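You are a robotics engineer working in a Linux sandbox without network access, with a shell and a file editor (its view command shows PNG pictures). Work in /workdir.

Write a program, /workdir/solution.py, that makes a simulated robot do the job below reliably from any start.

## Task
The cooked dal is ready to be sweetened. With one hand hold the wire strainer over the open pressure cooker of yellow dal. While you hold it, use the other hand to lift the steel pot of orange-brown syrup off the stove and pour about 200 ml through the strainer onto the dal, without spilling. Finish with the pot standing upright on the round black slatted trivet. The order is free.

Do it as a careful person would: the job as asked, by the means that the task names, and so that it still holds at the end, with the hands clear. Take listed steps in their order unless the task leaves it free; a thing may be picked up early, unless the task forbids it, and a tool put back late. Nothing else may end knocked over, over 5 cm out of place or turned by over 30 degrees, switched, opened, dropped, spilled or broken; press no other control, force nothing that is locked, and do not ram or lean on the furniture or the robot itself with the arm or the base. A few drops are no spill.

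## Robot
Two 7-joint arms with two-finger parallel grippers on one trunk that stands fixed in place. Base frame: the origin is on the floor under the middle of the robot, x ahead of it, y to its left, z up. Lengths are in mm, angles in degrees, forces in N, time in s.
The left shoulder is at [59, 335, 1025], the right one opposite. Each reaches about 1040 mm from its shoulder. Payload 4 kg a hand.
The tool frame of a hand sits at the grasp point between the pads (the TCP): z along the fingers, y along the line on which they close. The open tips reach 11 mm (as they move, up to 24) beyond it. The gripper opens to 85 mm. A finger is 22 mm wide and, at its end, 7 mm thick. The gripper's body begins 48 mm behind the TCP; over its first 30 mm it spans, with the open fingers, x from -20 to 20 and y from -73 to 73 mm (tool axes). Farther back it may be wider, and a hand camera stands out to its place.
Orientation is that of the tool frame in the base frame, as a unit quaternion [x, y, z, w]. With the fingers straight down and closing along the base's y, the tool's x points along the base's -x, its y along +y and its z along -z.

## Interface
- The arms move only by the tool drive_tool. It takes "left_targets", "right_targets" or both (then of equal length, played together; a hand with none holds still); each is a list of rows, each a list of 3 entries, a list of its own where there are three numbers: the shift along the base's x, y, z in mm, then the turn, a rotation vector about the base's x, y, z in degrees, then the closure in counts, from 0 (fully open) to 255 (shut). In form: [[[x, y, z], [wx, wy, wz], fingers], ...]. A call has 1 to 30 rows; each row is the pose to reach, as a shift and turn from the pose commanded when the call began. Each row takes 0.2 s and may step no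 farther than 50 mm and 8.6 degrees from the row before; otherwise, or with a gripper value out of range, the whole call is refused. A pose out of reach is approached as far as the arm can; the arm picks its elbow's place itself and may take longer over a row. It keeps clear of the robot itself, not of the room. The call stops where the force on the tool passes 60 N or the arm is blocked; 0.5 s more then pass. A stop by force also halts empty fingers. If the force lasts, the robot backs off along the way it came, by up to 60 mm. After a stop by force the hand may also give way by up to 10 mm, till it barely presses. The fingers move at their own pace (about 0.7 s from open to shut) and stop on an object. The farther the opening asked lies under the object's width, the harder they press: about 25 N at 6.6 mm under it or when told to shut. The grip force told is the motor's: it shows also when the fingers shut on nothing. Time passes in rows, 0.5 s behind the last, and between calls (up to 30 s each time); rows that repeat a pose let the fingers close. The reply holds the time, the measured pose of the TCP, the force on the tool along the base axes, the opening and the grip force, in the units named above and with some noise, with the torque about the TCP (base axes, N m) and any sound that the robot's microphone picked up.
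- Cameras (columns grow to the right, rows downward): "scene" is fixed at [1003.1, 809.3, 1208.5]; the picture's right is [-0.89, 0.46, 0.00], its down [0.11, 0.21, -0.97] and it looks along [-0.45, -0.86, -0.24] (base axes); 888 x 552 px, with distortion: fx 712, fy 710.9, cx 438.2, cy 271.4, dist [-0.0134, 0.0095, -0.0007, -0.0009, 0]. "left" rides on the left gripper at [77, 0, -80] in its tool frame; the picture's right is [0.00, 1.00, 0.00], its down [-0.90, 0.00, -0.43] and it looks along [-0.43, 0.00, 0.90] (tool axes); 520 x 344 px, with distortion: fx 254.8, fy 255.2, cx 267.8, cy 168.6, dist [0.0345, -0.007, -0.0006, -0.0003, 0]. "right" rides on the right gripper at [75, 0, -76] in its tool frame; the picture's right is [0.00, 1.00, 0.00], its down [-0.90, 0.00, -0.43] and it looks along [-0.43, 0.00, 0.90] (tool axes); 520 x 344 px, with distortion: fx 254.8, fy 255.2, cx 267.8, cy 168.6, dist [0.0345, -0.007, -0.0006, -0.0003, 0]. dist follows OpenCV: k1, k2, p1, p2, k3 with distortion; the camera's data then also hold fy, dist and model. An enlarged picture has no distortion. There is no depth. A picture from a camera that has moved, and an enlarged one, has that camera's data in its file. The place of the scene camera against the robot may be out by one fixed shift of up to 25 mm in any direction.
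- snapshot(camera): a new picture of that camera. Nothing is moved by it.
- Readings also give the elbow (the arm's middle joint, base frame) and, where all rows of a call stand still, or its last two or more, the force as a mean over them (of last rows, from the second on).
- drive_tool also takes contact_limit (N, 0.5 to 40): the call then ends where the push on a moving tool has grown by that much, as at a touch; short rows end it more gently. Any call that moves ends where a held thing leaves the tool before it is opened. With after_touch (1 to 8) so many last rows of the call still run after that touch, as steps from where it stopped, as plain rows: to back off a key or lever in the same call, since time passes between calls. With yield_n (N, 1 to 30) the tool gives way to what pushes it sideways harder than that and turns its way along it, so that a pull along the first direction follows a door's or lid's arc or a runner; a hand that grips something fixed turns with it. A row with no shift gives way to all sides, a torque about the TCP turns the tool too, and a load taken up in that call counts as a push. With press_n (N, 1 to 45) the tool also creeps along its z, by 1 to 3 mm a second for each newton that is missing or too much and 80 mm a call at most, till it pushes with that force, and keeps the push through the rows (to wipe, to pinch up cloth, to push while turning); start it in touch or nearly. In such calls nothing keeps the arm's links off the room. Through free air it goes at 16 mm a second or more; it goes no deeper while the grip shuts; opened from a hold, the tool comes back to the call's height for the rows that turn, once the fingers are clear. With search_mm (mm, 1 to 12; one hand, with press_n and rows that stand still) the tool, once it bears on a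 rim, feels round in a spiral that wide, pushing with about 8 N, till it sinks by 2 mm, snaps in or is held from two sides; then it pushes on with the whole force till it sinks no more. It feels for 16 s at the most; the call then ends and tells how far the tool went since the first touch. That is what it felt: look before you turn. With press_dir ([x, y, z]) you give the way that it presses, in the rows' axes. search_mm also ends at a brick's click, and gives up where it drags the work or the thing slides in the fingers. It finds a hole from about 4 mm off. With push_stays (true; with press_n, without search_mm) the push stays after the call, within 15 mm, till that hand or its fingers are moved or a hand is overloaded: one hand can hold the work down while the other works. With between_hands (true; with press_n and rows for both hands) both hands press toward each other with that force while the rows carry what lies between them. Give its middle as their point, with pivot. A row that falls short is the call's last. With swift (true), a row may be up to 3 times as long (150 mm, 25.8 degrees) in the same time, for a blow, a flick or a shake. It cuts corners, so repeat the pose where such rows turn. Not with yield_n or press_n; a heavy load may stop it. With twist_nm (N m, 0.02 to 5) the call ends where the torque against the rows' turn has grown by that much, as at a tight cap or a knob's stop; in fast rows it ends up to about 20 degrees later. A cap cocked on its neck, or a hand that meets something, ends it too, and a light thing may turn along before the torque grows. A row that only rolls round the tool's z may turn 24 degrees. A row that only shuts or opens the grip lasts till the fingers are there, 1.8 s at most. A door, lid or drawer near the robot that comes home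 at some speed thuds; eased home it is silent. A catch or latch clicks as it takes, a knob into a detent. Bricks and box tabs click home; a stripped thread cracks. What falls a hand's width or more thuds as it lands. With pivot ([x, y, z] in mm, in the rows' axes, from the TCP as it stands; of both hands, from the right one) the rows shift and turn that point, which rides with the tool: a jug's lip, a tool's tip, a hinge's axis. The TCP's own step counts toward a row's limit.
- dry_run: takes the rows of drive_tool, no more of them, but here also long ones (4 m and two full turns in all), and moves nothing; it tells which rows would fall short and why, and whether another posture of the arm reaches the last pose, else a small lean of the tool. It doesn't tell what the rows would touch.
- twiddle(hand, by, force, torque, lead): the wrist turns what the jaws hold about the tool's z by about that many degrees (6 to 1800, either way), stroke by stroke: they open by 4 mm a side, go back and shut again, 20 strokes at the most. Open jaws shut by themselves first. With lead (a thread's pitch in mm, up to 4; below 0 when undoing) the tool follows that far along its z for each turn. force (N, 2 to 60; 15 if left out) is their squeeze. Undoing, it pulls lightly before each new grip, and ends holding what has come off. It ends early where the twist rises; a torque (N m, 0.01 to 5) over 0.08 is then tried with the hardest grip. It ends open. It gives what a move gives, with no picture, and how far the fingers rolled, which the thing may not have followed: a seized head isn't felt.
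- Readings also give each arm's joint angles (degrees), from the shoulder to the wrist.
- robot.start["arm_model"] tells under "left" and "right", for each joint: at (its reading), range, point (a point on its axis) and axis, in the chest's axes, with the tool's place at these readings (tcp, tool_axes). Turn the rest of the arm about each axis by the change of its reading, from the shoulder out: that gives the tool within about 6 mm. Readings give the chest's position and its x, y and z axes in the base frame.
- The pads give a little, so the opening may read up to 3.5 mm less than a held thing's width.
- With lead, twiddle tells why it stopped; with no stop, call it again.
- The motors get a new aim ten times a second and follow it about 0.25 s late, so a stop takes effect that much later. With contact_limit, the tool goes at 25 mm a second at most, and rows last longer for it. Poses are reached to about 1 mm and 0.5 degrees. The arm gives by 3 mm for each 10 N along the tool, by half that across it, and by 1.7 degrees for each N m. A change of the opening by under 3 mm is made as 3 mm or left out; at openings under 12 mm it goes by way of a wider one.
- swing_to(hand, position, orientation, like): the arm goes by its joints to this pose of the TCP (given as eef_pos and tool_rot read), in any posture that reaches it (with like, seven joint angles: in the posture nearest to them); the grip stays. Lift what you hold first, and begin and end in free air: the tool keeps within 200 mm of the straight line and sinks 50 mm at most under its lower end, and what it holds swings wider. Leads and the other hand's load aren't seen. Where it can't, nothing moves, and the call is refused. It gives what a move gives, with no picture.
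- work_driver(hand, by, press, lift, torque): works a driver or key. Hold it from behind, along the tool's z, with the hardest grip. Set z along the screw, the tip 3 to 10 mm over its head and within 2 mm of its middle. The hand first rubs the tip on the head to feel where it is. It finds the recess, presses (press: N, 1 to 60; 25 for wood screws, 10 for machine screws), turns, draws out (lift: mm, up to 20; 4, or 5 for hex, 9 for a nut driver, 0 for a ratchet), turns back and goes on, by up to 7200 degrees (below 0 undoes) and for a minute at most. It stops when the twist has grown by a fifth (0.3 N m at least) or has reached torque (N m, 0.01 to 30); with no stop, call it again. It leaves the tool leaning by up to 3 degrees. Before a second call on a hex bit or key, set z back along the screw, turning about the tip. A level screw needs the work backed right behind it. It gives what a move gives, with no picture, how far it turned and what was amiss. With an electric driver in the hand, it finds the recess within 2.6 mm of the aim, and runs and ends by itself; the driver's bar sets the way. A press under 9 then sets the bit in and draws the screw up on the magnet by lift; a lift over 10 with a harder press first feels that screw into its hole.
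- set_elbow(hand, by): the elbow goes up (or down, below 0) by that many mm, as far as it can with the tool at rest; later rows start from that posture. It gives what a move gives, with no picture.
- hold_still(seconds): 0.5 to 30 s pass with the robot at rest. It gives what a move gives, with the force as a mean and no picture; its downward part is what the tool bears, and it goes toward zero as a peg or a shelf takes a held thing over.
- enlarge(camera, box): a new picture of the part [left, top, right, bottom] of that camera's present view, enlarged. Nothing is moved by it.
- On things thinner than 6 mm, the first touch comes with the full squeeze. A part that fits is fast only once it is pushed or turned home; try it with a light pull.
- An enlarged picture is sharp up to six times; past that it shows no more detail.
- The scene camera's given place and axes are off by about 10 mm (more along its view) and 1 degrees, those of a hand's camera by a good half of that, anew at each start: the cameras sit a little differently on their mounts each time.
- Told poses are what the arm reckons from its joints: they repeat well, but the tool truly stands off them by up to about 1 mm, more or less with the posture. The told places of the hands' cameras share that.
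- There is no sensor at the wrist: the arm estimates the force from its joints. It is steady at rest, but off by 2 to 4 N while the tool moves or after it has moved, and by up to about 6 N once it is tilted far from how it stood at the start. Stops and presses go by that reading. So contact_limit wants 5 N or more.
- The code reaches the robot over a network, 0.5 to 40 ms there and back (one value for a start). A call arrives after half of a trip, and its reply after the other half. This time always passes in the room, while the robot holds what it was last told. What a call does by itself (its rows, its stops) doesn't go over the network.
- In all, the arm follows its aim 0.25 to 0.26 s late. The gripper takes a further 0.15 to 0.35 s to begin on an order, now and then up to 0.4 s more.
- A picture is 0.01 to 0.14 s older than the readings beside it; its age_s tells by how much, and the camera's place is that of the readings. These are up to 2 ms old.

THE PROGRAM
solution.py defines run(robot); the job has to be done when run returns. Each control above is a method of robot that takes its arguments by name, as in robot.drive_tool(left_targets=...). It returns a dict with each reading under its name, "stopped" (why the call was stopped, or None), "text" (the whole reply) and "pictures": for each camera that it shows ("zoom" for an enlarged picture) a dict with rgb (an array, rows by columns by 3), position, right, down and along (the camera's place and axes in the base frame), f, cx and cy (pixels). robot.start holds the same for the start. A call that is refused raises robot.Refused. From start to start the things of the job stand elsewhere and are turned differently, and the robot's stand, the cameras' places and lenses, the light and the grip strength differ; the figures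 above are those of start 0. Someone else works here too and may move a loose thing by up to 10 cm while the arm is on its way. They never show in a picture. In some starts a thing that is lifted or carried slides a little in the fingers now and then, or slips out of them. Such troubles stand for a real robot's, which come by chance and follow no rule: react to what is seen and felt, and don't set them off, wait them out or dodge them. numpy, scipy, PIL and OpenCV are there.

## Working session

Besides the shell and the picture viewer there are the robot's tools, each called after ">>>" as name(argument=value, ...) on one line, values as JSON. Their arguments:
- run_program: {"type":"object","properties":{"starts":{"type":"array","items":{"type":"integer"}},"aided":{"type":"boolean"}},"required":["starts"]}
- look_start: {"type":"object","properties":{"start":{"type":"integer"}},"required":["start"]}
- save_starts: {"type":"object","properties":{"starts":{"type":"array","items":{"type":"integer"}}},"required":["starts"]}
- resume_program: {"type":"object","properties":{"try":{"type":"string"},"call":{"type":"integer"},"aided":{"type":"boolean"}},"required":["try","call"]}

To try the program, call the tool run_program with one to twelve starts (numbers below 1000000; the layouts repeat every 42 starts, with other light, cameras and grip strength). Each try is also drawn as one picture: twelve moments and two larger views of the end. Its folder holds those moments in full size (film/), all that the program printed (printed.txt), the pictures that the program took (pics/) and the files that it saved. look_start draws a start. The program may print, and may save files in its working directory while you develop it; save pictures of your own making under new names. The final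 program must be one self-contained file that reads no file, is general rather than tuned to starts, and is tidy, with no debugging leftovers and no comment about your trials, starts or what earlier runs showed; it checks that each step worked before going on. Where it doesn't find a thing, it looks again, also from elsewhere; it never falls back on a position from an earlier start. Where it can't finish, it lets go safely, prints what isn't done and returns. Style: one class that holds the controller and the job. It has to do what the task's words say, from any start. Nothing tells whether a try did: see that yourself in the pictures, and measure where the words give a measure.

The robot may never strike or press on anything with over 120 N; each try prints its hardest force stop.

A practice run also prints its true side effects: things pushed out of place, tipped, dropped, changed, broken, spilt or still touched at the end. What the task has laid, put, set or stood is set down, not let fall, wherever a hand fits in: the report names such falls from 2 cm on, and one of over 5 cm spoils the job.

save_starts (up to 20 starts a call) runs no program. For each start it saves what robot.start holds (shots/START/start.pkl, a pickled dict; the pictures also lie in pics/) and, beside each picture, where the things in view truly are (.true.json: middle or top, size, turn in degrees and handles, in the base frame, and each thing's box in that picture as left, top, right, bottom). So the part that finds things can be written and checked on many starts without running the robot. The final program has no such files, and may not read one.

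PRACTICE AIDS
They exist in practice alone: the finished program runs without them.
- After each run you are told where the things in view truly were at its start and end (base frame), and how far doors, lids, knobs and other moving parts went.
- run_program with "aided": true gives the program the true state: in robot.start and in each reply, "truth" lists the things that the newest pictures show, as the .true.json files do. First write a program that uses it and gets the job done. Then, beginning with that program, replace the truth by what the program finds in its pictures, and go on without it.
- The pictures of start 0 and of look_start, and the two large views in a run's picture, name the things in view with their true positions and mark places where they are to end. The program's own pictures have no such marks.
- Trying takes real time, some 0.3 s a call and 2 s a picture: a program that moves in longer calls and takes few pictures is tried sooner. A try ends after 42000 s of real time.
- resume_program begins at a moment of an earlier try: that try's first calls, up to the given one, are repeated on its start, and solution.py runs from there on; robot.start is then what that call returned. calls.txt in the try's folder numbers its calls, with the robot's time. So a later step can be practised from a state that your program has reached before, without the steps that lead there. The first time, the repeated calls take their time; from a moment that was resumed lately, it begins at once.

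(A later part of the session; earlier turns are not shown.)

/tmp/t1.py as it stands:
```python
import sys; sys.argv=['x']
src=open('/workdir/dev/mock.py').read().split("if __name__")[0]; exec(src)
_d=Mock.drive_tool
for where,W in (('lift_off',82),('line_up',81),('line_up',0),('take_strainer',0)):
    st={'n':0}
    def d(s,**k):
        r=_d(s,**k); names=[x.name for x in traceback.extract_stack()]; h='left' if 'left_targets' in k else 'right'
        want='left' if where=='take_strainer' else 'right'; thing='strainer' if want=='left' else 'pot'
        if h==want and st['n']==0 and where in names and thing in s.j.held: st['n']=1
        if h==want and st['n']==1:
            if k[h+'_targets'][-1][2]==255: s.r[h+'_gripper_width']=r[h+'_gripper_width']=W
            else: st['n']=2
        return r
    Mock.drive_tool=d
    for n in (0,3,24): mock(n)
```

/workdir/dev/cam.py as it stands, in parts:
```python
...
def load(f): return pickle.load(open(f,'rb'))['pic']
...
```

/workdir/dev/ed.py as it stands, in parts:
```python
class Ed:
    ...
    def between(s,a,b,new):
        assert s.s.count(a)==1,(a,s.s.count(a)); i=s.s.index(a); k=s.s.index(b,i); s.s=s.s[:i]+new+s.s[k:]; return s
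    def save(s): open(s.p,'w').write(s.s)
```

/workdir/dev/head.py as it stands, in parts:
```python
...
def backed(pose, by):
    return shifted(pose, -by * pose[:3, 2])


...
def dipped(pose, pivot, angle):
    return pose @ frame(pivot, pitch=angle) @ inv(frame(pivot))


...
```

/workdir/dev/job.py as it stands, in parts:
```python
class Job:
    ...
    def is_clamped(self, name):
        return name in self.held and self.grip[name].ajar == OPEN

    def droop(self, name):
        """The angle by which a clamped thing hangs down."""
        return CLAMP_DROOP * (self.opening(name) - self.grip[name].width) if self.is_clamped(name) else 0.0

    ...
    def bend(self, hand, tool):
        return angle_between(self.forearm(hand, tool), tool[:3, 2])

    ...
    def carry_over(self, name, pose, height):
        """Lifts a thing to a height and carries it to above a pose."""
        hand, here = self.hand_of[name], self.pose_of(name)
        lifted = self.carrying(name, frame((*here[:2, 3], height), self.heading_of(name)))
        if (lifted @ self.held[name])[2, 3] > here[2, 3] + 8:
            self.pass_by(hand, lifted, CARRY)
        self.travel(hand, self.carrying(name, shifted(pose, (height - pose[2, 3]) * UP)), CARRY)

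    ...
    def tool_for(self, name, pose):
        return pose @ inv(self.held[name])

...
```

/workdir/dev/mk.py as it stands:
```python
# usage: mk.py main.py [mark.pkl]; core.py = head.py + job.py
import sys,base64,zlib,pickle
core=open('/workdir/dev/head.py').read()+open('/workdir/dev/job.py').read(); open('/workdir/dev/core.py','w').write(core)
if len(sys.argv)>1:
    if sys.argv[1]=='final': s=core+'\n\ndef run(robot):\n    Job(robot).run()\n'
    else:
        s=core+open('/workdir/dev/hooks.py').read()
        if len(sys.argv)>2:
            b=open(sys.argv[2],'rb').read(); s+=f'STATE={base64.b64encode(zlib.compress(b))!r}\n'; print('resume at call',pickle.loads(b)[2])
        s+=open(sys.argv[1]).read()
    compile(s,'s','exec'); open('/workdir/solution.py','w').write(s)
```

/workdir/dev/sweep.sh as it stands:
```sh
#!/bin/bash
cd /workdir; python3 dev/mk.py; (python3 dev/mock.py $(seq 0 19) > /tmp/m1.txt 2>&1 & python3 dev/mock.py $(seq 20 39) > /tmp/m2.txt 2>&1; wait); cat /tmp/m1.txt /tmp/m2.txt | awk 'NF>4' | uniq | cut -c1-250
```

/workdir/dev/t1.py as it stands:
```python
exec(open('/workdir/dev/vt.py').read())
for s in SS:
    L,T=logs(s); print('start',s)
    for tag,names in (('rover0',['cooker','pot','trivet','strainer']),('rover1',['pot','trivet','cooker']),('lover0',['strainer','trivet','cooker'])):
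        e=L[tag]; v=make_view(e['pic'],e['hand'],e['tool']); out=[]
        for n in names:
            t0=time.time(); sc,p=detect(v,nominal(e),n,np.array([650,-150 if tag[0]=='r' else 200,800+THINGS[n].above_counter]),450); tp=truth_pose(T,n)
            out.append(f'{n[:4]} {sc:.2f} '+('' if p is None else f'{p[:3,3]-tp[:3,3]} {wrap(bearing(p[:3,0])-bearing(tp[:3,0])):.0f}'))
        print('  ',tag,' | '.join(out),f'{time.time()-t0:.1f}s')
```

```bash
cd /workdir/dev && python3 - <<'E'
from ed import Ed
e=Ed('job.py')
e.between('''        tool = self.tool_for(name, pose)
        if not self.is_clamped(name):''','    def carry_over(','''        if not self.is_clamped(name):
            return self.tool_for(name, pose)
        grip = self.grip[name].tool
        wanted = np.interp(self.readings["right_grasp_force"], (22, 26), (10, 0)) + max(self.droop(name), 0)
        tilt = np.clip(108 - self.bend("right", pose @ grip), 0, wanted)
        return dipped(pose, backed(grip, self.arm["right"].hand)[:3, 3], -tilt) @ grip

''').save()
E
cd /workdir; dev/sweep.sh; echo; G=19 dev/sweep.sh; python3 /tmp/t1.py 2>&1 | cut -c1-200 | head -8; python3 dev/mk.py final && awk 'length>120' solution.py; cp dev/job.py dev/job_v10.py && cp dev/head.py dev/head_v10.py && cp solution.py dev/solution_v10.py
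```

```text
6 195 l h60/60 survey/l:limJ7=4.0
9 212 r h70/80 set_pot_down/l:limJ6=2.9 -/l:limJ6=4.0
26 213 r h70/80 set_pot_down/l:limJ6=5.7 -/l:limJ6=5.6
28 216 l h70/110 pour/r:load=13.1

0 222 l h60/100 line_up/r:limJ6=3.6
6 198 l h60/60 survey/l:limJ7=4.0
9 215 r h70/80 set_pot_down/l:limJ6=2.9 -/l:limJ6=4.0
26 216 r h70/80 set_pot_down/l:limJ6=5.7 -/l:limJ6=5.6
27 214 l h80/80 line_up/r:limJ6=4.5
28 219 l h70/110 pour/r:load=14.1
38 214 l h80/80 line_up/r:limJ6=4.5
39 225 l h60/100 line_up/r:limJ6=3.1
Trouble: the pot did not follow the fingers.
0 270 l h60/100
3 207 r h40/90
24 215 l h80/80
Trouble: the pot sits too loosely for pouring.
0 293 l h60/100 return_pot/r:-tq=-35.4
3 207 r h40/90
24 215 l h80/80
```

>>> run_program(starts=[101,212,324,435,546,658,769,874,990,1101,40,41])

```text
start 101: the program ran to its end; ended at 639 s after 290 calls; force stops 0; side effects: spilled 233 ml or g; something was spilt; picture: runs/028_start101/film.png
truly, at the start (base frame, mm): wire strainer middle [463.0, 221.0, 824.0], turned 90.0 degrees; steel pot middle [869.0, 0.0, 982.0], turned -90.0 degrees; pressure cooker middle [534.0, -158.0, 858.0], turned 97.0 degrees; trivet middle [636.0, 297.0, 808.0], turned 61.0 degrees; rear burner knob middle [720.0, -225.0, 855.0], turned to 0.0 degrees (shut 0.0, open 170.0); left burner knob middle [720.0, -60.0, 855.0], turned to 0.0 degrees (shut 0.0, open 170.0)
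truly, at the end (base frame, mm): wire strainer middle [463.0, 219.0, 824.0], turned 90.0 degrees; steel pot middle [864.0, -6.0, 982.0], turned -85.0 degrees; pressure cooker middle [534.0, -158.0, 858.0], turned 97.0 degrees; trivet middle [636.0, 297.0, 808.0], turned 61.0 degrees; right burner knob middle [720.0, -390.0, 855.0], turned to 0.0 degrees (shut 0.0, open 170.0); burner head middle [869.0, -450.0, 918.0], turned -90.0 degrees; pan support middle [869.0, -450.0, 924.0], turned -90.0 degrees; serving spoon middle [551.0, 647.0, 810.0], turned -91.0 degrees
truly, parts that move: rear burner knob turns from 0 (shut) to 170 (open) degrees: 0 at the start, 0 to 0 on the way, 0 at the end; left burner knob turns from 0 (shut) to 170 (open) degrees: 0 at the start, 0 to 0 on the way, 0 at the end; right burner knob turns from 0 (shut) to 170 (open) degrees: 0 at the start, 0 to 0 on the way, 0 at the end; tongs arm turns from 0 (shut) to 32 (open) degrees: 9 at the start, 9 to 9 on the way, 9 at the end
Trouble: the strainer slipped out of the fingers.
Trouble: the right arm was stopped in row 25 (right hand): the held thing left the tool; the commanded pose is now the measured one.
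Trouble: the right arm cannot get to [797. -12. 995.].
Trouble: the right arm cannot get to [797. -12. 995.].
Trouble: the right arm cannot get to [797. -11. 995.].
Trouble: the right arm cannot get to [797. -11. 995.].
Trouble: the right arm cannot get to [797. -12. 995.].
Trouble: the right arm cannot get to [797. -11. 995.].
Trouble: the right arm cannot get to [797. -11. 995.].
Trouble: the right arm cannot get to [797. -12. 995.].
Trouble: the right arm cannot get to [797. -11. 995.].
Trouble: the right arm cannot get to [797. -11. 995.].
Trouble: the right arm cannot get to [797. -11. 995.].
Trouble: the right arm cannot get to [797. -11. 995.].
Trouble: the right arm cannot get to [797. -11. 995.].
Trouble: the right arm cannot get to [796. -12. 995.].
Trouble: the right arm cannot get to [797. -12. 995.].
Trouble: the right arm cannot get to [797. -12. 995.].
Trouble: the right arm cannot get to [796. -12. 995.].
Trouble: the right arm cannot get to [798. -11. 995.].
Trouble: the right arm cannot get to [797. -12. 995.].
Trouble: the right arm cannot get to [796. -12. 995.].
Trouble: the right arm cannot get to [797. -11. 995.].
The amount poured is not measured.
Not done: standing the pot on the trivet.

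start 212: the program ran to its end; ended at 256 s after 138 calls; force stops 0; side effects: none; picture: runs/028_start212/film.png
truly, at the start (base frame, mm): wire strainer middle [460.0, 82.0, 824.0], turned -90.0 degrees; steel pot middle [869.0, 0.0, 982.0], turned -90.0 degrees; pressure cooker middle [550.0, -214.0, 858.0], turned -90.0 degrees; trivet middle [636.0, 253.0, 808.0], turned -14.0 degrees; left burner knob middle [720.0, -60.0, 855.0], turned to 0.0 degrees (shut 0.0, open 170.0); rear burner knob middle [720.0, -225.0, 855.0], turned to 0.0 degrees (shut 0.0, open 170.0)
truly, at the end (base frame, mm): wire strainer middle [460.0, 82.0, 824.0], turned -90.0 degrees; steel pot middle [637.0, 253.0, 852.0], turned -68.0 degrees; pressure cooker middle [550.0, -214.0, 858.0], turned -90.0 degrees; trivet middle [636.0, 253.0, 808.0], turned -14.0 degrees; serving spoon middle [551.0, 647.0, 810.0], turned -91.0 degrees; left burner knob middle [720.0, -60.0, 855.0], turned to 0.0 degrees (shut 0.0, open 170.0); burner head middle [869.0, 0.0, 918.0], turned -90.0 degrees; pan support middle [871.0, -4.0, 924.0], turned -90.0 degrees; pot tongs middle [814.0, 267.0, 805.0], turned -82.0 degrees; tongs arm middle [833.0, 255.0, 807.0], turned to 9.0 degrees (shut 0.0, open 32.0)
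truly, parts that move: left burner knob turns from 0 (shut) to 170 (open) degrees: 0 at the start, 0 to 0 on the way, 0 at the end; rear burner knob turns from 0 (shut) to 170 (open) degrees: 0 at the start, 0 to 0 on the way, 0 at the end; right burner knob turns from 0 (shut) to 170 (open) degrees: 0 at the start, 0 to 0 on the way, 0 at the end; tongs arm turns from 0 (shut) to 32 (open) degrees: 9 at the start, 9 to 9 on the way, 9 at the end
Poured about 198 ml.

start 324: the program ran to its end; ended at 456 s after 239 calls; force stops 0; side effects: none; picture: runs/028_start324/film.png
truly, at the start (base frame, mm): wire strainer middle [460.0, 82.0, 824.0], turned -90.0 degrees; steel pot middle [869.0, 0.0, 982.0], turned -90.0 degrees; pressure cooker middle [476.0, -311.0, 858.0], turned -89.0 degrees; trivet middle [632.0, 291.0, 808.0], turned -8.0 degrees
truly, at the end (base frame, mm): wire strainer middle [461.0, 82.0, 824.0], turned -91.0 degrees; steel pot middle [632.0, 291.0, 852.0], turned -68.0 degrees; pressure cooker middle [476.0, -311.0, 858.0], turned -89.0 degrees; trivet middle [632.0, 291.0, 808.0], turned -8.0 degrees; serving spoon middle [551.0, 647.0, 810.0], turned -91.0 degrees; pot tongs middle [814.0, 267.0, 805.0], turned -82.0 degrees; tongs arm middle [833.0, 255.0, 807.0], turned to 9.0 degrees (shut 0.0, open 32.0); burner head middle [869.0, 0.0, 918.0], turned -90.0 degrees; pan support middle [871.0, -2.0, 924.0], turned -90.0 degrees
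truly, parts that move: rear burner knob turns from 0 (shut) to 170 (open) degrees: 0 at the start, 0 to 0 on the way, 0 at the end; right burner knob turns from 0 (shut) to 170 (open) degrees: 0 at the start, 0 to 0 on the way, 0 at the end; left burner knob turns from 0 (shut) to 170 (open) degrees: 0 at the start, 0 to 0 on the way, 0 at the end; tongs arm turns from 0 (shut) to 32 (open) degrees: 9 at the start, 9 to 9 on the way, 9 at the end
Poured about 201 ml.

start 435: the program ran to its end; ended at 398 s after 210 calls; force stops 0; side effects: none; picture: runs/028_start435/film.png
truly, at the start (base frame, mm): wire strainer middle [410.0, 132.0, 824.0], turned -90.0 degrees; steel pot middle [819.0, 50.0, 982.0], turned -90.0 degrees; pressure cooker middle [500.0, -164.0, 858.0], turned -90.0 degrees; trivet middle [580.0, 189.0, 808.0], turned 151.0 degrees
truly, at the end (base frame, mm): wire strainer middle [409.0, 133.0, 824.0], turned -90.0 degrees; steel pot middle [572.0, 195.0, 852.0], turned -115.0 degrees; pressure cooker middle [500.0, -164.0, 858.0], turned -90.0 degrees; trivet middle [581.0, 189.0, 808.0], turned 151.0 degrees; rear burner knob middle [670.0, -175.0, 855.0], turned to 0.0 degrees (shut 0.0, open 170.0); left burner knob middle [670.0, -10.0, 855.0], turned to 0.0 degrees (shut 0.0, open 170.0); right burner knob middle [670.0, -340.0, 855.0], turned to 0.0 degrees (shut 0.0, open 170.0); pot tongs middle [764.0, 317.0, 805.0], turned -82.0 degrees; burner head middle [819.0, 50.0, 918.0], turned -90.0 degrees; pan support middle [821.0, 48.0, 924.0], turned -90.0 degrees; tongs arm middle [783.0, 305.0, 807.0], turned to 9.0 degrees (shut 0.0, open 32.0)
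truly, parts that move: rear burner knob turns from 0 (shut) to 170 (open) degrees: 0 at the start, 0 to 0 on the way, 0 at the end; right burner knob turns from 0 (shut) to 170 (open) degrees: 0 at the start, 0 to 0 on the way, 0 at the end; left burner knob turns from 0 (shut) to 170 (open) degrees: 0 at the start, 0 to 0 on the way, 0 at the end; tongs arm turns from 0 (shut) to 32 (open) degrees: 9 at the start, 9 to 9 on the way, 9 at the end
Trouble: the strainer was not between the fingers.
Trouble: the strainer slipped out of the fingers.
Trouble: the strainer lay where the hand has no room.
Poured about 201 ml.

start 546: the program ran to its end; ended at 271 s after 143 calls; force stops 0; side effects: none; picture: runs/028_start546/film.png
truly, at the start (base frame, mm): wire strainer middle [507.0, 272.0, 824.0], turned -95.0 degrees; steel pot middle [919.0, 50.0, 982.0], turned -90.0 degrees; pressure cooker middle [585.0, -170.0, 858.0], turned 97.0 degrees; trivet middle [695.0, 188.0, 808.0], turned -85.0 degrees; rear burner knob middle [770.0, -175.0, 855.0], turned to 0.0 degrees (shut 0.0, open 170.0); left burner knob middle [770.0, -10.0, 855.0], turned to 0.0 degrees (shut 0.0, open 170.0)
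truly, at the end (base frame, mm): wire strainer middle [506.0, 271.0, 824.0], turned -95.0 degrees; steel pot middle [678.0, 196.0, 852.0], turned -105.0 degrees; pressure cooker middle [585.0, -170.0, 858.0], turned 97.0 degrees; trivet middle [695.0, 188.0, 808.0], turned -85.0 degrees; rear burner knob middle [770.0, -175.0, 855.0], turned to 0.0 degrees (shut 0.0, open 170.0); left burner knob middle [770.0, -10.0, 855.0], turned to 0.0 degrees (shut 0.0, open 170.0); right burner knob middle [770.0, -340.0, 855.0], turned to 0.0 degrees (shut 0.0, open 170.0); burner head middle [919.0, 50.0, 918.0], turned -90.0 degrees; pan support middle [921.0, 48.0, 924.0], turned -90.0 degrees; pot tongs middle [864.0, 317.0, 805.0], turned -82.0 degrees; tongs arm middle [883.0, 305.0, 807.0], turned to 9.0 degrees (shut 0.0, open 32.0)
truly, parts that move: rear burner knob turns from 0 (shut) to 170 (open) degrees: 0 at the start, 0 to 0 on the way, 0 at the end; left burner knob turns from 0 (shut) to 170 (open) degrees: 0 at the start, 0 to 0 on the way, 0 at the end; right burner knob turns from 0 (shut) to 170 (open) degrees: 0 at the start, 0 to 0 on the way, 0 at the end; tongs arm turns from 0 (shut) to 32 (open) degrees: 9 at the start, 9 to 9 on the way, 9 at the end
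Poured about 232 ml.

start 658: the program ran to its end; ended at 318 s after 246 calls; force stops 0; side effects: none; picture: runs/028_start658/film.png
truly, at the start (base frame, mm): wire strainer middle [510.0, 82.0, 824.0], turned -90.0 degrees; steel pot middle [919.0, 0.0, 982.0], turned -90.0 degrees; pressure cooker middle [600.0, -214.0, 858.0], turned -90.0 degrees; trivet middle [676.0, 214.0, 808.0], turned -177.0 degrees; rear burner knob middle [770.0, -225.0, 855.0], turned to 0.0 degrees (shut 0.0, open 170.0); left burner knob middle [770.0, -60.0, 855.0], turned to 0.0 degrees (shut 0.0, open 170.0)
truly, at the end (base frame, mm): wire strainer middle [511.0, 74.0, 824.0], turned -89.0 degrees; steel pot middle [585.0, -242.0, 953.0], turned -31.0 degrees; pressure cooker middle [600.0, -213.0, 858.0], turned -90.0 degrees; trivet middle [676.0, 214.0, 808.0], turned -177.0 degrees
truly, parts that move: rear burner knob turns from 0 (shut) to 170 (open) degrees: 0 at the start, 0 to 0 on the way, 0 at the end; left burner knob turns from 0 (shut) to 170 (open) degrees: 0 at the start, 0 to 0 on the way, 0 at the end; right burner knob turns from 0 (shut) to 170 (open) degrees: 0 at the start, 0 to 0 on the way, 0 at the end; tongs arm turns from 0 (shut) to 32 (open) degrees: 9 at the start, 9 to 9 on the way, 9 at the end
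Trouble: the strainer was not between the fingers.
Trouble: the pot slipped out of the fingers.
Trouble: cannot get a good look at the pot.
Trouble: cannot get a good look at the pot.
Trouble: cannot get a good look at the pot.
Trouble: cannot get a good look at the pot.
Trouble: cannot get a good look at the pot.
Trouble: cannot get a good look at the pot.
Trouble: cannot get a good look at the pot.
Trouble: cannot get a good look at the pot.
Trouble: cannot get a good look at the pot.
Trouble: cannot get a good look at the pot.
Trouble: cannot get a good look at the pot.
Trouble: cannot get a good look at the pot.
Trouble: cannot get a good look at the pot.
Trouble: cannot get a good look at the pot.
Trouble: cannot get a good look at the pot.
Trouble: cannot get a good look at the pot.
Trouble: cannot get a good look at the pot.
Trouble: cannot get a good look at the pot.
Poured about 0 ml.
Not done: pouring the syrup.
Not done: standing the pot on the trivet.

start 769: the program ran to its end; ended at 293 s after 162 calls; force stops 0; side effects: none; picture: runs/028_start769/film.png
truly, at the start (base frame, mm): wire strainer middle [525.0, 126.0, 824.0], turned -90.0 degrees; steel pot middle [919.0, 0.0, 982.0], turned -90.0 degrees; pressure cooker middle [539.0, -311.0, 858.0], turned -93.0 degrees; trivet middle [687.0, 322.0, 808.0], turned -86.0 degrees; rear burner knob middle [770.0, -225.0, 855.0], turned to 0.0 degrees (shut 0.0, open 170.0); left burner knob middle [770.0, -60.0, 855.0], turned to 0.0 degrees (shut 0.0, open 170.0)
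truly, at the end (base frame, mm): wire strainer middle [524.0, 126.0, 824.0], turned -89.0 degrees; steel pot middle [688.0, 322.0, 852.0], turned -62.0 degrees; pressure cooker middle [539.0, -311.0, 858.0], turned -93.0 degrees; trivet middle [687.0, 322.0, 808.0], turned -86.0 degrees; serving spoon middle [601.0, 647.0, 810.0], turned -91.0 degrees; pot tongs middle [864.0, 267.0, 805.0], turned -82.0 degrees; tongs arm middle [883.0, 255.0, 807.0], turned to 9.0 degrees (shut 0.0, open 32.0); left burner knob middle [770.0, -60.0, 855.0], turned to 0.0 degrees (shut 0.0, open 170.0); burner head middle [919.0, 0.0, 918.0], turned -90.0 degrees; pan support middle [920.0, -3.0, 924.0], turned -90.0 degrees; steel plate middle [820.0, 735.0, 810.0], turned -90.0 degrees; small steel bowl middle [910.0, 505.0, 819.0], turned -90.0 degrees; small steel bowl middle [965.0, 385.0, 819.0], turned -90.0 degrees
truly, parts that move: rear burner knob turns from 0 (shut) to 170 (open) degrees: 0 at the start, 0 to 0 on the way, 0 at the end; left burner knob turns from 0 (shut) to 170 (open) degrees: 0 at the start, 0 to 0 on the way, 0 at the end; right burner knob turns from 0 (shut) to 170 (open) degrees: 0 at the start, 0 to 0 on the way, 0 at the end; tongs arm turns from 0 (shut) to 32 (open) degrees: 9 at the start, 9 to 9 on the way, 9 at the end
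Trouble: the strainer was not between the fingers.
Poured about 217 ml.

start 874: the program ran to its end; ended at 417 s after 229 calls; force stops 0; side effects: strainer was pushed out of place; strainer was dropped, not set down; picture: runs/028_start874/film.png
truly, at the start (base frame, mm): wire strainer middle [484.0, 20.0, 824.0], turned 135.0 degrees; steel pot middle [869.0, 0.0, 982.0], turned -90.0 degrees; pressure cooker middle [560.0, -377.0, 858.0], turned -86.0 degrees; trivet middle [635.0, 302.0, 808.0], turned -155.0 degrees; rear burner knob middle [720.0, -225.0, 855.0], turned to 0.0 degrees (shut 0.0, open 170.0); left burner knob middle [720.0, -60.0, 855.0], turned to 0.0 degrees (shut 0.0, open 170.0)
truly, at the end (base frame, mm): wire strainer middle [160.0, 202.0, 27.0], turned -66.0 degrees; steel pot middle [637.0, 305.0, 852.0], turned -101.0 degrees; pressure cooker middle [560.0, -377.0, 858.0], turned -86.0 degrees; trivet middle [635.0, 302.0, 808.0], turned -155.0 degrees; left burner knob middle [720.0, -60.0, 855.0], turned to 0.0 degrees (shut 0.0, open 170.0); rear burner knob middle [720.0, -225.0, 855.0], turned to 0.0 degrees (shut 0.0, open 170.0); pot tongs middle [814.0, 267.0, 805.0], turned -82.0 degrees; tongs arm middle [833.0, 255.0, 807.0], turned to 9.0 degrees (shut 0.0, open 32.0); right burner knob middle [720.0, -390.0, 855.0], turned to 0.0 degrees (shut 0.0, open 170.0); burner head middle [869.0, 0.0, 918.0], turned -90.0 degrees; pan support middle [871.0, -3.0, 924.0], turned -90.0 degrees
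truly, parts that move: rear burner knob turns from 0 (shut) to 170 (open) degrees: 0 at the start, 0 to 0 on the way, 0 at the end; left burner knob turns from 0 (shut) to 170 (open) degrees: 0 at the start, 0 to 0 on the way, 0 at the end; right burner knob turns from 0 (shut) to 170 (open) degrees: 0 at the start, 0 to 0 on the way, 0 at the end; tongs arm turns from 0 (shut) to 32 (open) degrees: 9 at the start, 9 to 9 on the way, 9 at the end; right vessel cupboard door turns from 0 (shut) to 108 (open) degrees: 0 at the start, 0 to 0 on the way, 0 at the end
Trouble: the strainer slipped out of the fingers.
Trouble: cannot find the strainer.
Trouble: cannot find the strainer.
Trouble: cannot find the strainer.
Trouble: cannot find the strainer.
Trouble: cannot find the strainer.
Trouble: cannot find the strainer.
Trouble: cannot find the strainer.
Trouble: cannot find the strainer.
Trouble: cannot find the strainer.
Trouble: cannot find the strainer.
Trouble: cannot find the strainer.
Poured about 0 ml.
Not done: pouring the syrup.
Not done: putting the strainer back.

start 990: the program ran to its end; ended at 305 s after 189 calls; force stops 0; side effects: strainer was pushed out of place; picture: runs/028_start990/film.png
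truly, at the start (base frame, mm): wire strainer middle [410.0, 132.0, 824.0], turned -90.0 degrees; steel pot middle [819.0, 50.0, 982.0], turned -90.0 degrees; pressure cooker middle [500.0, -164.0, 858.0], turned -90.0 degrees; trivet middle [577.0, 162.0, 808.0], turned 169.0 degrees
truly, at the end (base frame, mm): wire strainer middle [397.0, 26.0, 852.0], turned -104.0 degrees; steel pot middle [571.0, 166.0, 852.0], turned -116.0 degrees; pressure cooker middle [500.0, -164.0, 858.0], turned -90.0 degrees; trivet middle [577.0, 162.0, 808.0], turned 169.0 degrees; rear burner knob middle [670.0, -175.0, 855.0], turned to 0.0 degrees (shut 0.0, open 170.0); left burner knob middle [670.0, -10.0, 855.0], turned to 0.0 degrees (shut 0.0, open 170.0); right burner knob middle [670.0, -340.0, 855.0], turned to 0.0 degrees (shut 0.0, open 170.0); pot tongs middle [764.0, 317.0, 805.0], turned -82.0 degrees; burner head middle [819.0, 50.0, 918.0], turned -90.0 degrees; pan support middle [820.0, 48.0, 924.0], turned -90.0 degrees; tongs arm middle [783.0, 305.0, 807.0], turned to 9.0 degrees (shut 0.0, open 32.0)
truly, parts that move: rear burner knob turns from 0 (shut) to 170 (open) degrees: 0 at the start, 0 to 0 on the way, 0 at the end; right burner knob turns from 0 (shut) to 170 (open) degrees: 0 at the start, 0 to 0 on the way, 0 at the end; left burner knob turns from 0 (shut) to 170 (open) degrees: 0 at the start, 0 to 0 on the way, 0 at the end; tongs arm turns from 0 (shut) to 32 (open) degrees: 9 at the start, 9 to 9 on the way, 9 at the end
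Trouble: the strainer slipped out of the fingers.
Trouble: cannot measure where the strainer is.
Trouble: cannot get a good look at the strainer.
Trouble: cannot get a good look at the strainer.
Trouble: cannot get a good look at the strainer.
Trouble: cannot get a good look at the strainer.
Trouble: cannot get a good look at the strainer.
Trouble: cannot get a good look at the strainer.
Trouble: cannot get a good look at the strainer.
Trouble: cannot get a good look at the strainer.
Trouble: cannot get a good look at the strainer.
Trouble: cannot get a good look at the strainer.
Poured about 0 ml.
Not done: pouring the syrup.
Not done: putting the strainer back.

start 1101: the program ran to its end; ended at 356 s after 204 calls; force stops 0; side effects: none; picture: runs/028_start1101/film.png
truly, at the start (base frame, mm): wire strainer middle [460.0, 82.0, 824.0], turned -90.0 degrees; steel pot middle [869.0, 0.0, 982.0], turned -90.0 degrees; pressure cooker middle [550.0, -214.0, 858.0], turned -90.0 degrees; trivet middle [511.0, 342.0, 808.0], turned -50.0 degrees
truly, at the end (base frame, mm): wire strainer middle [461.0, 88.0, 824.0], turned -89.0 degrees; steel pot middle [512.0, 339.0, 852.0], turned -69.0 degrees; pressure cooker middle [550.0, -214.0, 858.0], turned -90.0 degrees; trivet middle [511.0, 342.0, 808.0], turned -50.0 degrees; serving spoon middle [551.0, 647.0, 810.0], turned -91.0 degrees; pot tongs middle [814.0, 267.0, 805.0], turned -82.0 degrees
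truly, parts that move: rear burner knob turns from 0 (shut) to 170 (open) degrees: 0 at the start, 0 to 0 on the way, 0 at the end; right burner knob turns from 0 (shut) to 170 (open) degrees: 0 at the start, 0 to 0 on the way, 0 at the end; left burner knob turns from 0 (shut) to 170 (open) degrees: 0 at the start, 0 to 0 on the way, 0 at the end; tongs arm turns from 0 (shut) to 32 (open) degrees: 9 at the start, 9 to 9 on the way, 9 at the end; right vessel cupboard door turns from 0 (shut) to 108 (open) degrees: 0 at the start, 0 to 0 on the way, 0 at the end
Trouble: the strainer did not follow the fingers.
Trouble: the strainer did not lie as before.
Poured about 220 ml.

start 40: the program ran to its end; ended at 263 s after 140 calls; force stops 0; side effects: none; picture: runs/028_start40/film.png
truly, at the start (base frame, mm): wire strainer middle [410.0, 82.0, 824.0], turned -90.0 degrees; steel pot middle [819.0, 0.0, 982.0], turned -90.0 degrees; pressure cooker middle [500.0, -214.0, 858.0], turned -90.0 degrees; trivet middle [573.0, 181.0, 808.0], turned -10.0 degrees; left burner knob middle [670.0, -60.0, 855.0], turned to 0.0 degrees (shut 0.0, open 170.0); rear burner knob middle [670.0, -225.0, 855.0], turned to 0.0 degrees (shut 0.0, open 170.0); right burner knob middle [670.0, -390.0, 855.0], turned to 0.0 degrees (shut 0.0, open 170.0)
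truly, at the end (base frame, mm): wire strainer middle [412.0, 82.0, 824.0], turned -90.0 degrees; steel pot middle [575.0, 181.0, 852.0], turned -89.0 degrees; pressure cooker middle [500.0, -214.0, 858.0], turned -90.0 degrees; trivet middle [573.0, 181.0, 808.0], turned -10.0 degrees; left burner knob middle [670.0, -60.0, 855.0], turned to 0.0 degrees (shut 0.0, open 170.0); serving spoon middle [501.0, 647.0, 810.0], turned -91.0 degrees; burner head middle [819.0, 0.0, 918.0], turned -90.0 degrees; pan support middle [821.0, -2.0, 924.0], turned -90.0 degrees; pot tongs middle [764.0, 267.0, 805.0], turned -82.0 degrees; tongs arm middle [783.0, 255.0, 807.0], turned to 9.0 degrees (shut 0.0, open 32.0); small steel bowl middle [810.0, 505.0, 819.0], turned -90.0 degrees; rear burner knob middle [670.0, -225.0, 855.0], turned to 0.0 degrees (shut 0.0, open 170.0)
truly, parts that move: left burner knob turns from 0 (shut) to 170 (open) degrees: 0 at the start, 0 to 0 on the way, 0 at the end; rear burner knob turns from 0 (shut) to 170 (open) degrees: 0 at the start, 0 to 0 on the way, 0 at the end; right burner knob turns from 0 (shut) to 170 (open) degrees: 0 at the start, 0 to 0 on the way, 0 at the end; tongs arm turns from 0 (shut) to 32 (open) degrees: 9 at the start, 9 to 9 on the way, 9 at the end
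Poured about 188 ml.

start 41: the program ran to its end; ended at 468 s after 213 calls; force stops 0; side effects: none; picture: runs/028_start41/film.png
truly, at the start (base frame, mm): wire strainer middle [460.0, 132.0, 824.0], turned -90.0 degrees; steel pot middle [869.0, 50.0, 982.0], turned -90.0 degrees; pressure cooker middle [550.0, -164.0, 858.0], turned -90.0 degrees; trivet middle [470.0, 397.0, 808.0], turned -96.0 degrees
truly, at the end (base frame, mm): wire strainer middle [461.0, 126.0, 824.0], turned -90.0 degrees; steel pot middle [859.0, 54.0, 982.0], turned -91.0 degrees; pressure cooker middle [550.0, -164.0, 858.0], turned -90.0 degrees; trivet middle [470.0, 397.0, 808.0], turned -96.0 degrees; burner head middle [869.0, 50.0, 918.0], turned -90.0 degrees; pan support middle [870.0, 48.0, 924.0], turned -90.0 degrees; left burner knob middle [720.0, -10.0, 855.0], turned to 0.0 degrees (shut 0.0, open 170.0); rear burner knob middle [720.0, -175.0, 855.0], turned to 0.0 degrees (shut 0.0, open 170.0); burner head middle [975.0, -175.0, 918.0], turned -90.0 degrees; pan support middle [975.0, -176.0, 924.0], turned -90.0 degrees; pot tongs middle [814.0, 317.0, 805.0], turned -82.0 degrees; tongs arm middle [833.0, 305.0, 807.0], turned to 9.0 degrees (shut 0.0, open 32.0)
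truly, parts that move: rear burner knob turns from 0 (shut) to 170 (open) degrees: 0 at the start, 0 to 0 on the way, 0 at the end; right burner knob turns from 0 (shut) to 170 (open) degrees: 0 at the start, 0 to 0 on the way, 0 at the end; left burner knob turns from 0 (shut) to 170 (open) degrees: 0 at the start, 0 to 0 on the way, 0 at the end; tongs arm turns from 0 (shut) to 32 (open) degrees: 9 at the start, 9 to 9 on the way, 9 at the end
Trouble: the strainer was not between the fingers.
Trouble: row 1 steps farther than a row can; nothing moved.
Trouble: the right arm cannot get to [ -67.  -28. 1064.].
Trouble: the right arm cannot get to [ -67.  -28. 1064.].
Trouble: it found no way there; nothing moved.
Trouble: the right arm cannot get to [ -67.  -28. 1064.].
Trouble: the right arm cannot get to [ -67.  -28. 1064.].
Trouble: the right arm cannot get to [ -67.  -28. 1064.].
Trouble: the right arm cannot get to [ -67.  -28. 1064.].
Trouble: the right arm cannot get to [ -67.  -28. 1064.].
Trouble: the right arm cannot get to [ -67.  -28. 1064.].
Poured about 213 ml.
Not done: standing the pot on the trivet.
```

```bash
cd /workdir; for d in runs/028_*; do echo $d $(stat -c %y $d/film.png | cut -c12-19) $(ls $d/pics | wc -l) $(ls -t --time-style=+%H:%M -l $d/pics | awk 'NR==2{print $6}'); done; ls runs/028_start41 runs/028_start41/pics | head -30; cat runs/028_start41/pics/$(ls runs/028_start41/pics | grep json | tail -1); grep -h "MARK run\|MARK.*pour" runs/023_*/log.txt runs/022_*/log.txt| cut -c1-40 | tr '\n' ' '
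```

```text
runs/028_start101 00:00:00 172 00:00
runs/028_start1101 00:00:00 144 00:00
runs/028_start212 00:00:00 102 00:00
runs/028_start324 00:00:00 164 00:00
runs/028_start40 00:00:00 102 00:00
runs/028_start41 00:00:00 108 00:00
runs/028_start435 00:00:00 142 00:00
runs/028_start546 00:00:00 102 00:00
runs/028_start658 00:00:00 212 00:00
runs/028_start769 00:00:00 116 00:00
runs/028_start874 00:00:00 210 00:00
runs/028_start990 00:00:00 166 00:00
runs/028_start41:
calls.txt
film
film.png
pics
printed.txt
solution.py

runs/028_start41/pics:
000_left.json
000_left.png
000_right.json
000_right.png
000_scene.json
000_scene.png
005_right.json
005_right.png
007_right.json
007_right.png
011_zoom.json
011_zoom.png
015_zoom.json
015_zoom.png
018_zoom.json
018_zoom.png
020_zoom.json
020_zoom.png
023_right.json
023_right.png
026_left.json
{"position": [753.1, -20.8, 1146.3], "right": [-0.867, -0.2211, -0.4465], "down": [-0.2758, 0.9594, 0.0604], "along": [0.415, 0.1755, -0.8927], "f": 254.8, "cx": 267.8, "cy": 168.6, "fy": 255.2, "dist": [0.0345, -0.007, -0.0006, -0.0003, 0], "model": "radial", "age_s": 0.039}[109 t189 r4616] MARK 109_pour [172 t310 r13841] MARK run [61 t86 r1204] MARK 061_pour [123 t209 r3978] MARK 123_pour [186 t332 r13810] MARK run [60 t86 r1345] MARK 060_pour [130 t212 r3619] MARK 130_pour [192 t331 r12154] MARK run [60 t87 r1057] MARK 060_pour [97 t149 r2680] MARK 097_pour [159 t265 r11255] MARK run [330 t591 r1554] MARK run [136 t246 r4828] MARK 136_pour [162 t291 r4458] MARK 162_pour [255 t455 r16057] MARK run [97 t152 r2823] MARK 097_pour [176 t298 r13748] MARK run [124 t204 r2888] MARK 124_pour [224 t389 r16209] MARK run [124 t207 r2697] MARK 124_pour [186 t327 r14286] MARK run [96 t137 r2322] MARK 096_pour [157 t245 r12929] MARK run [95 t144 r2267] MARK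 095_pour [159 t264 r13699] MARK run [96 t145 r2318] MARK 096_pour [157 t261 r13605] MARK run [123 t197 r2447] MARK 123_pour [220 t368 r17210] MARK run [293 t598 r16094] MARK run [95 t141 r2240] MARK 095_pour [155 t245 r12194] MARK run [118 t184 r2375] MARK 118_pour [213 t347 r16875] MARK run [150 t267 r2510] MARK 150_pour [212 t386 r13597] MARK run [96 t148 r2335] MARK 096_pour [157 t262 r13236] MARK run 
```

View /workdir/runs/028_start101/film.png

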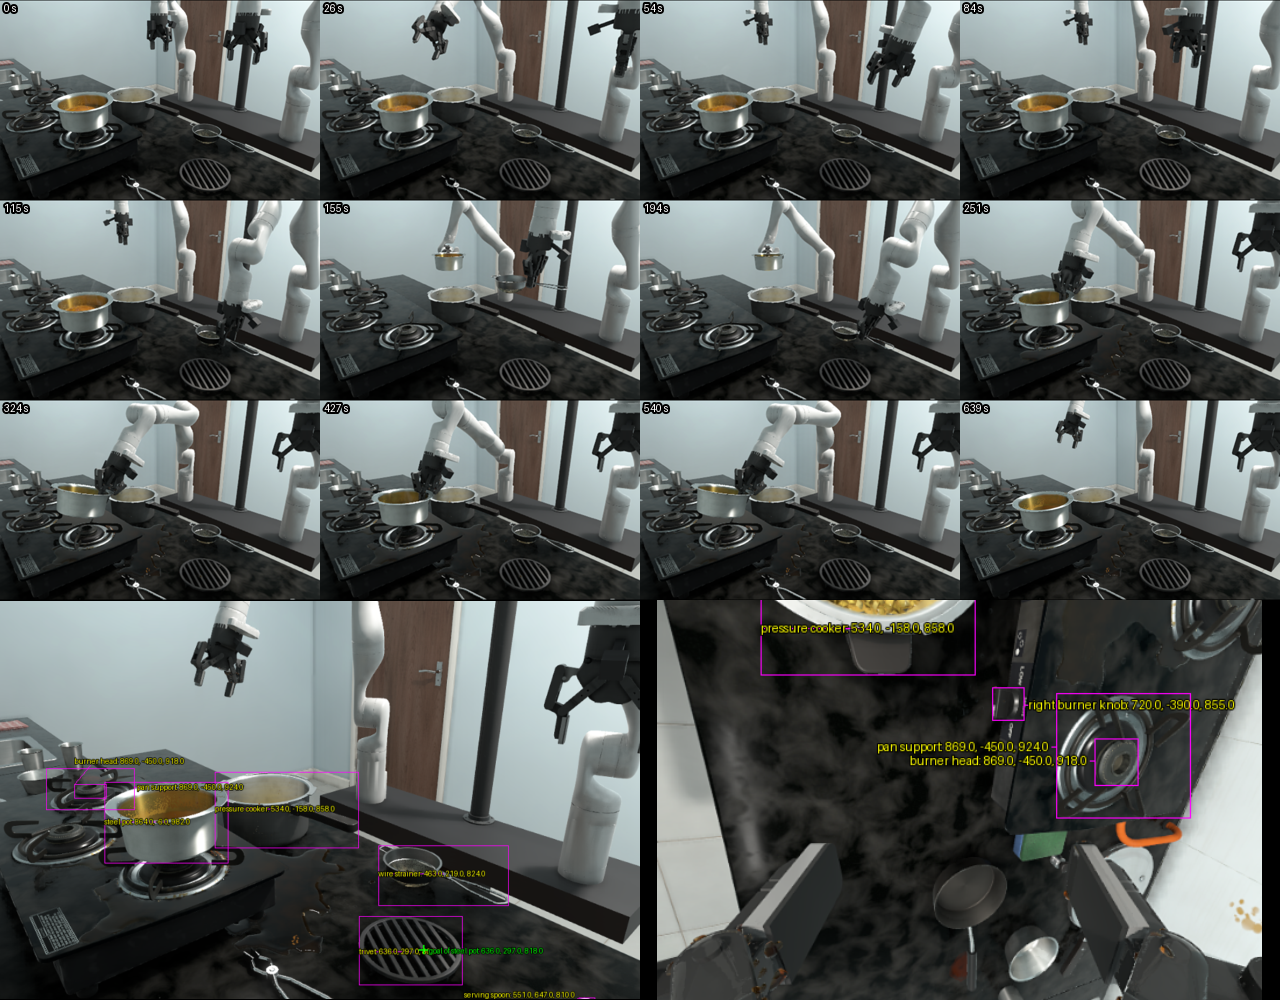

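View /workdir/runs/028_start41/film.png

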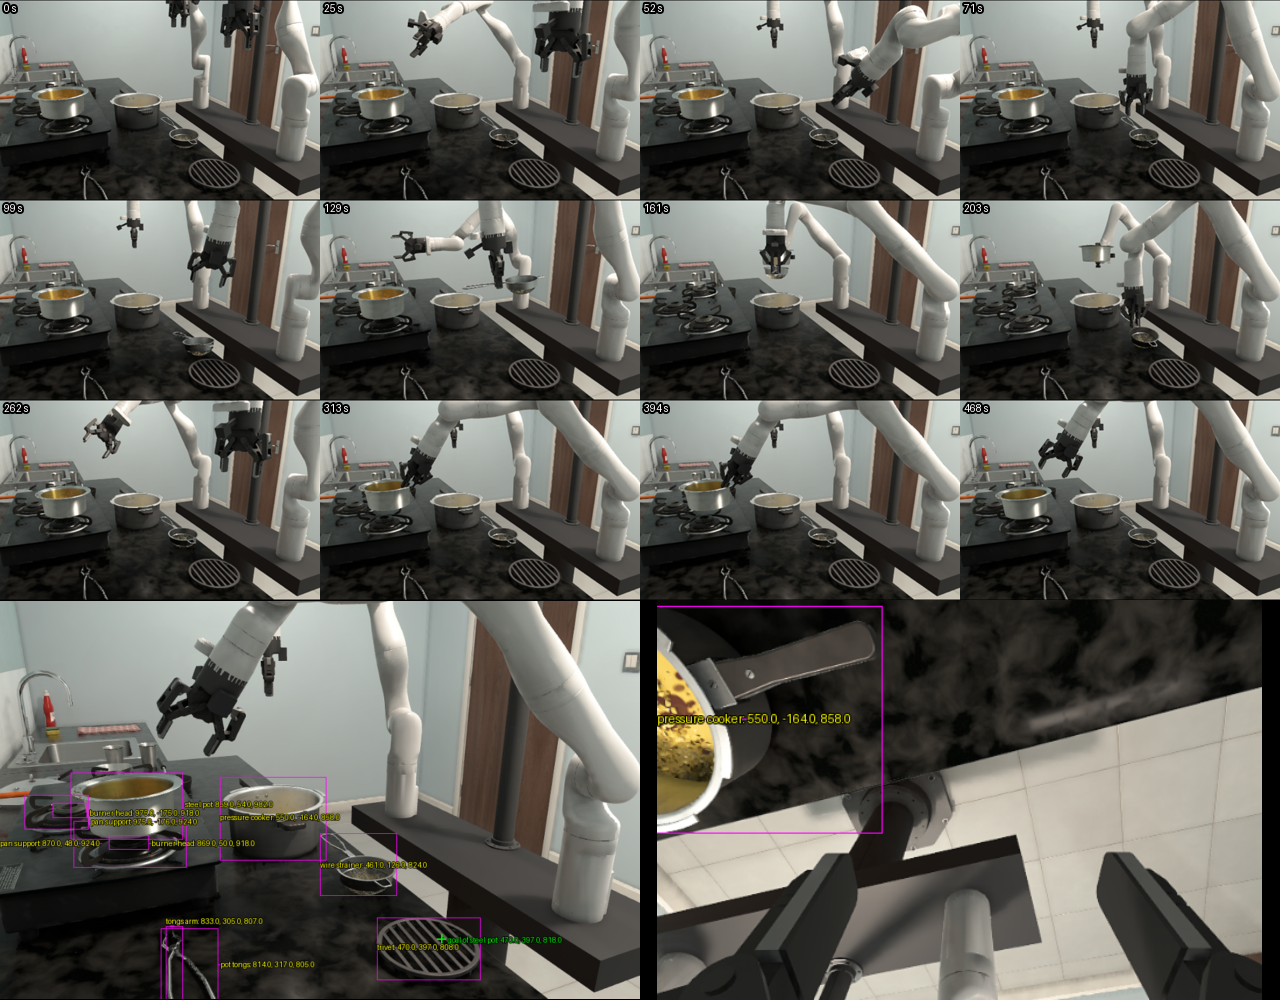

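```bash
cd /workdir && python3 - <<'E'
import json,glob,cv2,numpy as np
for s,lo,hi in ((874,38,62),(990,38,62),(658,70,100),(101,100,135),(435,60,85)):
    d=f'runs/028_start{s}'; print('==',s)
    c=open(d+'/calls.txt').read().split('\n')
    print(' '.join(f"{l.split()[0]}:{l.split()[1]}{l.split()[3][:2]}" for l in c[lo:hi]))
    n=[int(l.split()[0]) for l in c if l and l.split()[3] in('snapshot','enlarge')]
    fs=sorted(glob.glob(d+'/pics/*.json'))[3:]
    for k,f in zip(n,fs):
        if lo<k<=hi: j=json.load(open(f)); print('  ',k,f.split('/')[-1],j['position'],np.round(j['along'],2))
E
python3 - <<'E'
import cv2,numpy as np
a=[cv2.imread(f'/workdir/runs/028_start{s}/film.png') for s in (874,990,658)]
cv2.imwrite('/workdir/dev/o.png',np.vstack([a[0][:400],a[1][:200],a[1][600:],a[2][200:400],a[2][600:]]))
E
```

```text
== 874
39:73.8dr 40:75.5dr 41:75.5sn 42:83.2sw 43:85.3dr 44:86.8dr 45:94.8sw 46:96.2dr 47:99.0dr 48:100.8dr 49:106.1dr 50:106.1sn 51:108.5dr 52:108.5sn 53:111.9dr 54:111.9sn 55:116.0dr 56:116.0sn 57:120.7dr 58:120.7sn 59:125.2dr 60:125.2sn 61:128.7dr 62:128.7sn
   41 052_left.json [396.0, 107.7, 918.4] [ 0.53 -0.55 -0.64]
   50 065_left.json [461.9, 34.3, 1211.1] [-0.06  0.05 -1.  ]
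   52 067_left.json [552.7, 232.9, 1307.6] [-0.15  0.02 -0.99]
   54 070_left.json [473.0, 47.9, 1310.2] [-0.  0. -1.]
   56 072_left.json [547.9, 451.0, 1308.8] [-0.17 -0.04 -0.98]
   58 075_left.json [465.2, -132.3, 1308.8] [ 0.   -0.01 -1.  ]
   60 077_left.json [626.6, 307.7, 1221.3] [ 0.33 -0.02 -0.94]
   62 080_left.json [682.7, 82.5, 1239.4] [ 0.46 -0.19 -0.87]
== 990
39:71.6sn 40:73.7dr 41:75.4dr 42:75.5sn 43:83.1sw 44:85.3dr 45:86.6dr 46:94.5sw 47:95.8dr 48:98.0dr 49:98.9dr 50:100.4dr 51:102.7dr 52:102.8sn 53:105.0dr 54:105.0en 55:107.8dr 56:107.8en 57:112.7dr 58:116.4se 59:116.4en 60:119.2dr 61:119.2en 62:120.5dr
   39 050_left.json [409.1, 35.4, 934.8] [ 0.    0.43 -0.9 ]
   42 054_left.json [409.3, 35.1, 959.9] [ 0.    0.43 -0.91]
   52 067_left.json [495.4, 85.3, 1216.0] [-0.37  0.19 -0.91]
   54 069_zoom.json [407.2, 2.1, 1151.9] [-0.2   0.16 -0.97]
   56 072_zoom.json [259.2, -18.0, 1119.4] [ 0.28  0.14 -0.95]
   59 076_zoom.json [423.4, 161.6, 1119.6] [-0.14 -0.3  -0.94]
   61 078_zoom.json [348.4, 62.2, 1168.4] [ 0.26 -0.   -0.96]
== 658
71:135.1dr 72:137.6dr 73:137.6sn 74:141.0dr 75:142.8dr 76:145.3dr 77:145.4sn 78:146.9dr 79:151.8dr 80:154.5dr 81:156.4dr 82:158.6dr 83:159.7dr 84:161.5dr 85:163.6dr 86:176.1sw 87:177.6dr 88:177.7sn 89:179.2dr 90:179.2sn 91:180.8dr 92:180.8sn 93:182.1dr 94:182.2sn 95:183.7dr 96:183.8sn 97:185.1dr 98:185.1sn 99:186.7dr 100:186.7sn
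   73 093_right.json [771.6, 61.1, 985.0] [ 0.94 -0.34 -0.03]
   77 098_right.json [771.0, 61.6, 1032.4] [ 0.94 -0.34 -0.04]
   88 112_right.json [558.9, -313.3, 1250.9] [-0.18 -0.02 -0.98]
   90 114_right.json [550.3, -238.4, 1324.1] [-0.14 -0.03 -0.99]
   92 116_right.json [552.2, -255.4, 1250.4] [-0.07 -0.01 -1.  ]
   94 118_right.json [549.1, -238.2, 1323.8] [-0.14 -0.03 -0.99]
   96 120_right.json [552.3, -254.7, 1249.9] [-0.08 -0.02 -1.  ]
   98 122_right.json [550.2, -239.4, 1324.4] [-0.14 -0.03 -0.99]
   100 125_right.json [551.6, -253.7, 1250.4] [-0.08 -0.02 -1.  ]
== 101
101:184.0dr 102:184.0sn 103:186.2dr 104:190.3dr 105:190.3sn 106:192.9dr 107:192.9sn 108:194.3dr 109:195.9dr 110:198.0dr 111:200.2dr 112:201.7dr 113:203.0dr 114:206.6dr 115:206.6sn 116:209.8dr 117:209.8sn 118:216.2dr 119:216.2sn 120:217.2se 121:217.3sn 122:225.3dr 123:227.8dr 124:229.7dr 125:231.5dr 126:231.6sn 127:236.1dr 128:237.4se 129:237.4sn 130:244.9dr 131:247.7dr 132:249.5dr 133:251.0dr 134:251.0sn 135:255.6dr
   102 126_left.json [514.3, -56.3, 1019.5] [ 0.1  -0.54 -0.84]
   105 129_left.json [463.7, 333.1, 1134.7] [-0.   -0.59 -0.81]
   107 131_left.json [462.8, 337.3, 949.9] [-0.   -0.66 -0.75]
   115 141_left.json [537.0, 196.4, 1203.5] [-0.37  0.11 -0.92]
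   117 143_right.json [315.6, -459.8, 1035.0] [ 0.83  0.56 -0.03]
   119 145_right.json [709.6, 57.0, 1037.0] [ 0.94 -0.33 -0.04]
   121 147_right.json [709.5, 57.1, 1037.4] [ 0.94 -0.33 -0.04]
   126 153_right.json [752.4, 57.0, 1082.3] [ 0.38 -0.38 -0.84]
   129 157_right.json [709.2, 56.8, 1035.1] [ 0.94 -0.33 -0.03]
   134 163_right.json [752.6, 56.5, 1082.0] [ 0.38 -0.38 -0.84]
== 435
61:111.7dr 62:111.7sn 63:119.4sw 64:121.6dr 65:123.1dr 66:131.0sw 67:132.1dr 68:134.2dr 69:135.1dr 70:136.7dr 71:139.6dr 72:139.6sn 73:141.7dr 74:141.7en 75:144.6dr 76:144.6en 77:149.9dr 78:153.4se 79:153.4en 80:156.6dr 81:156.6en 82:158.1dr 83:163.9dr 84:166.3dr 85:168.6dr
   62 080_left.json [455.0, 102.3, 919.9] [ 0.11  0.63 -0.77]
   72 093_left.json [549.0, 191.9, 1223.1] [-0.35  0.1  -0.93]
   74 095_zoom.json [486.6, 94.5, 1149.0] [-0.24  0.12 -0.96]
   76 097_zoom.json [339.3, 39.7, 1114.2] [ 0.23  0.22 -0.95]
   79 101_zoom.json [452.9, 261.7, 1115.4] [-0.05 -0.32 -0.95]
   81 103_zoom.json [405.5, 146.2, 1165.6] [ 0.26  0.05 -0.97]
```

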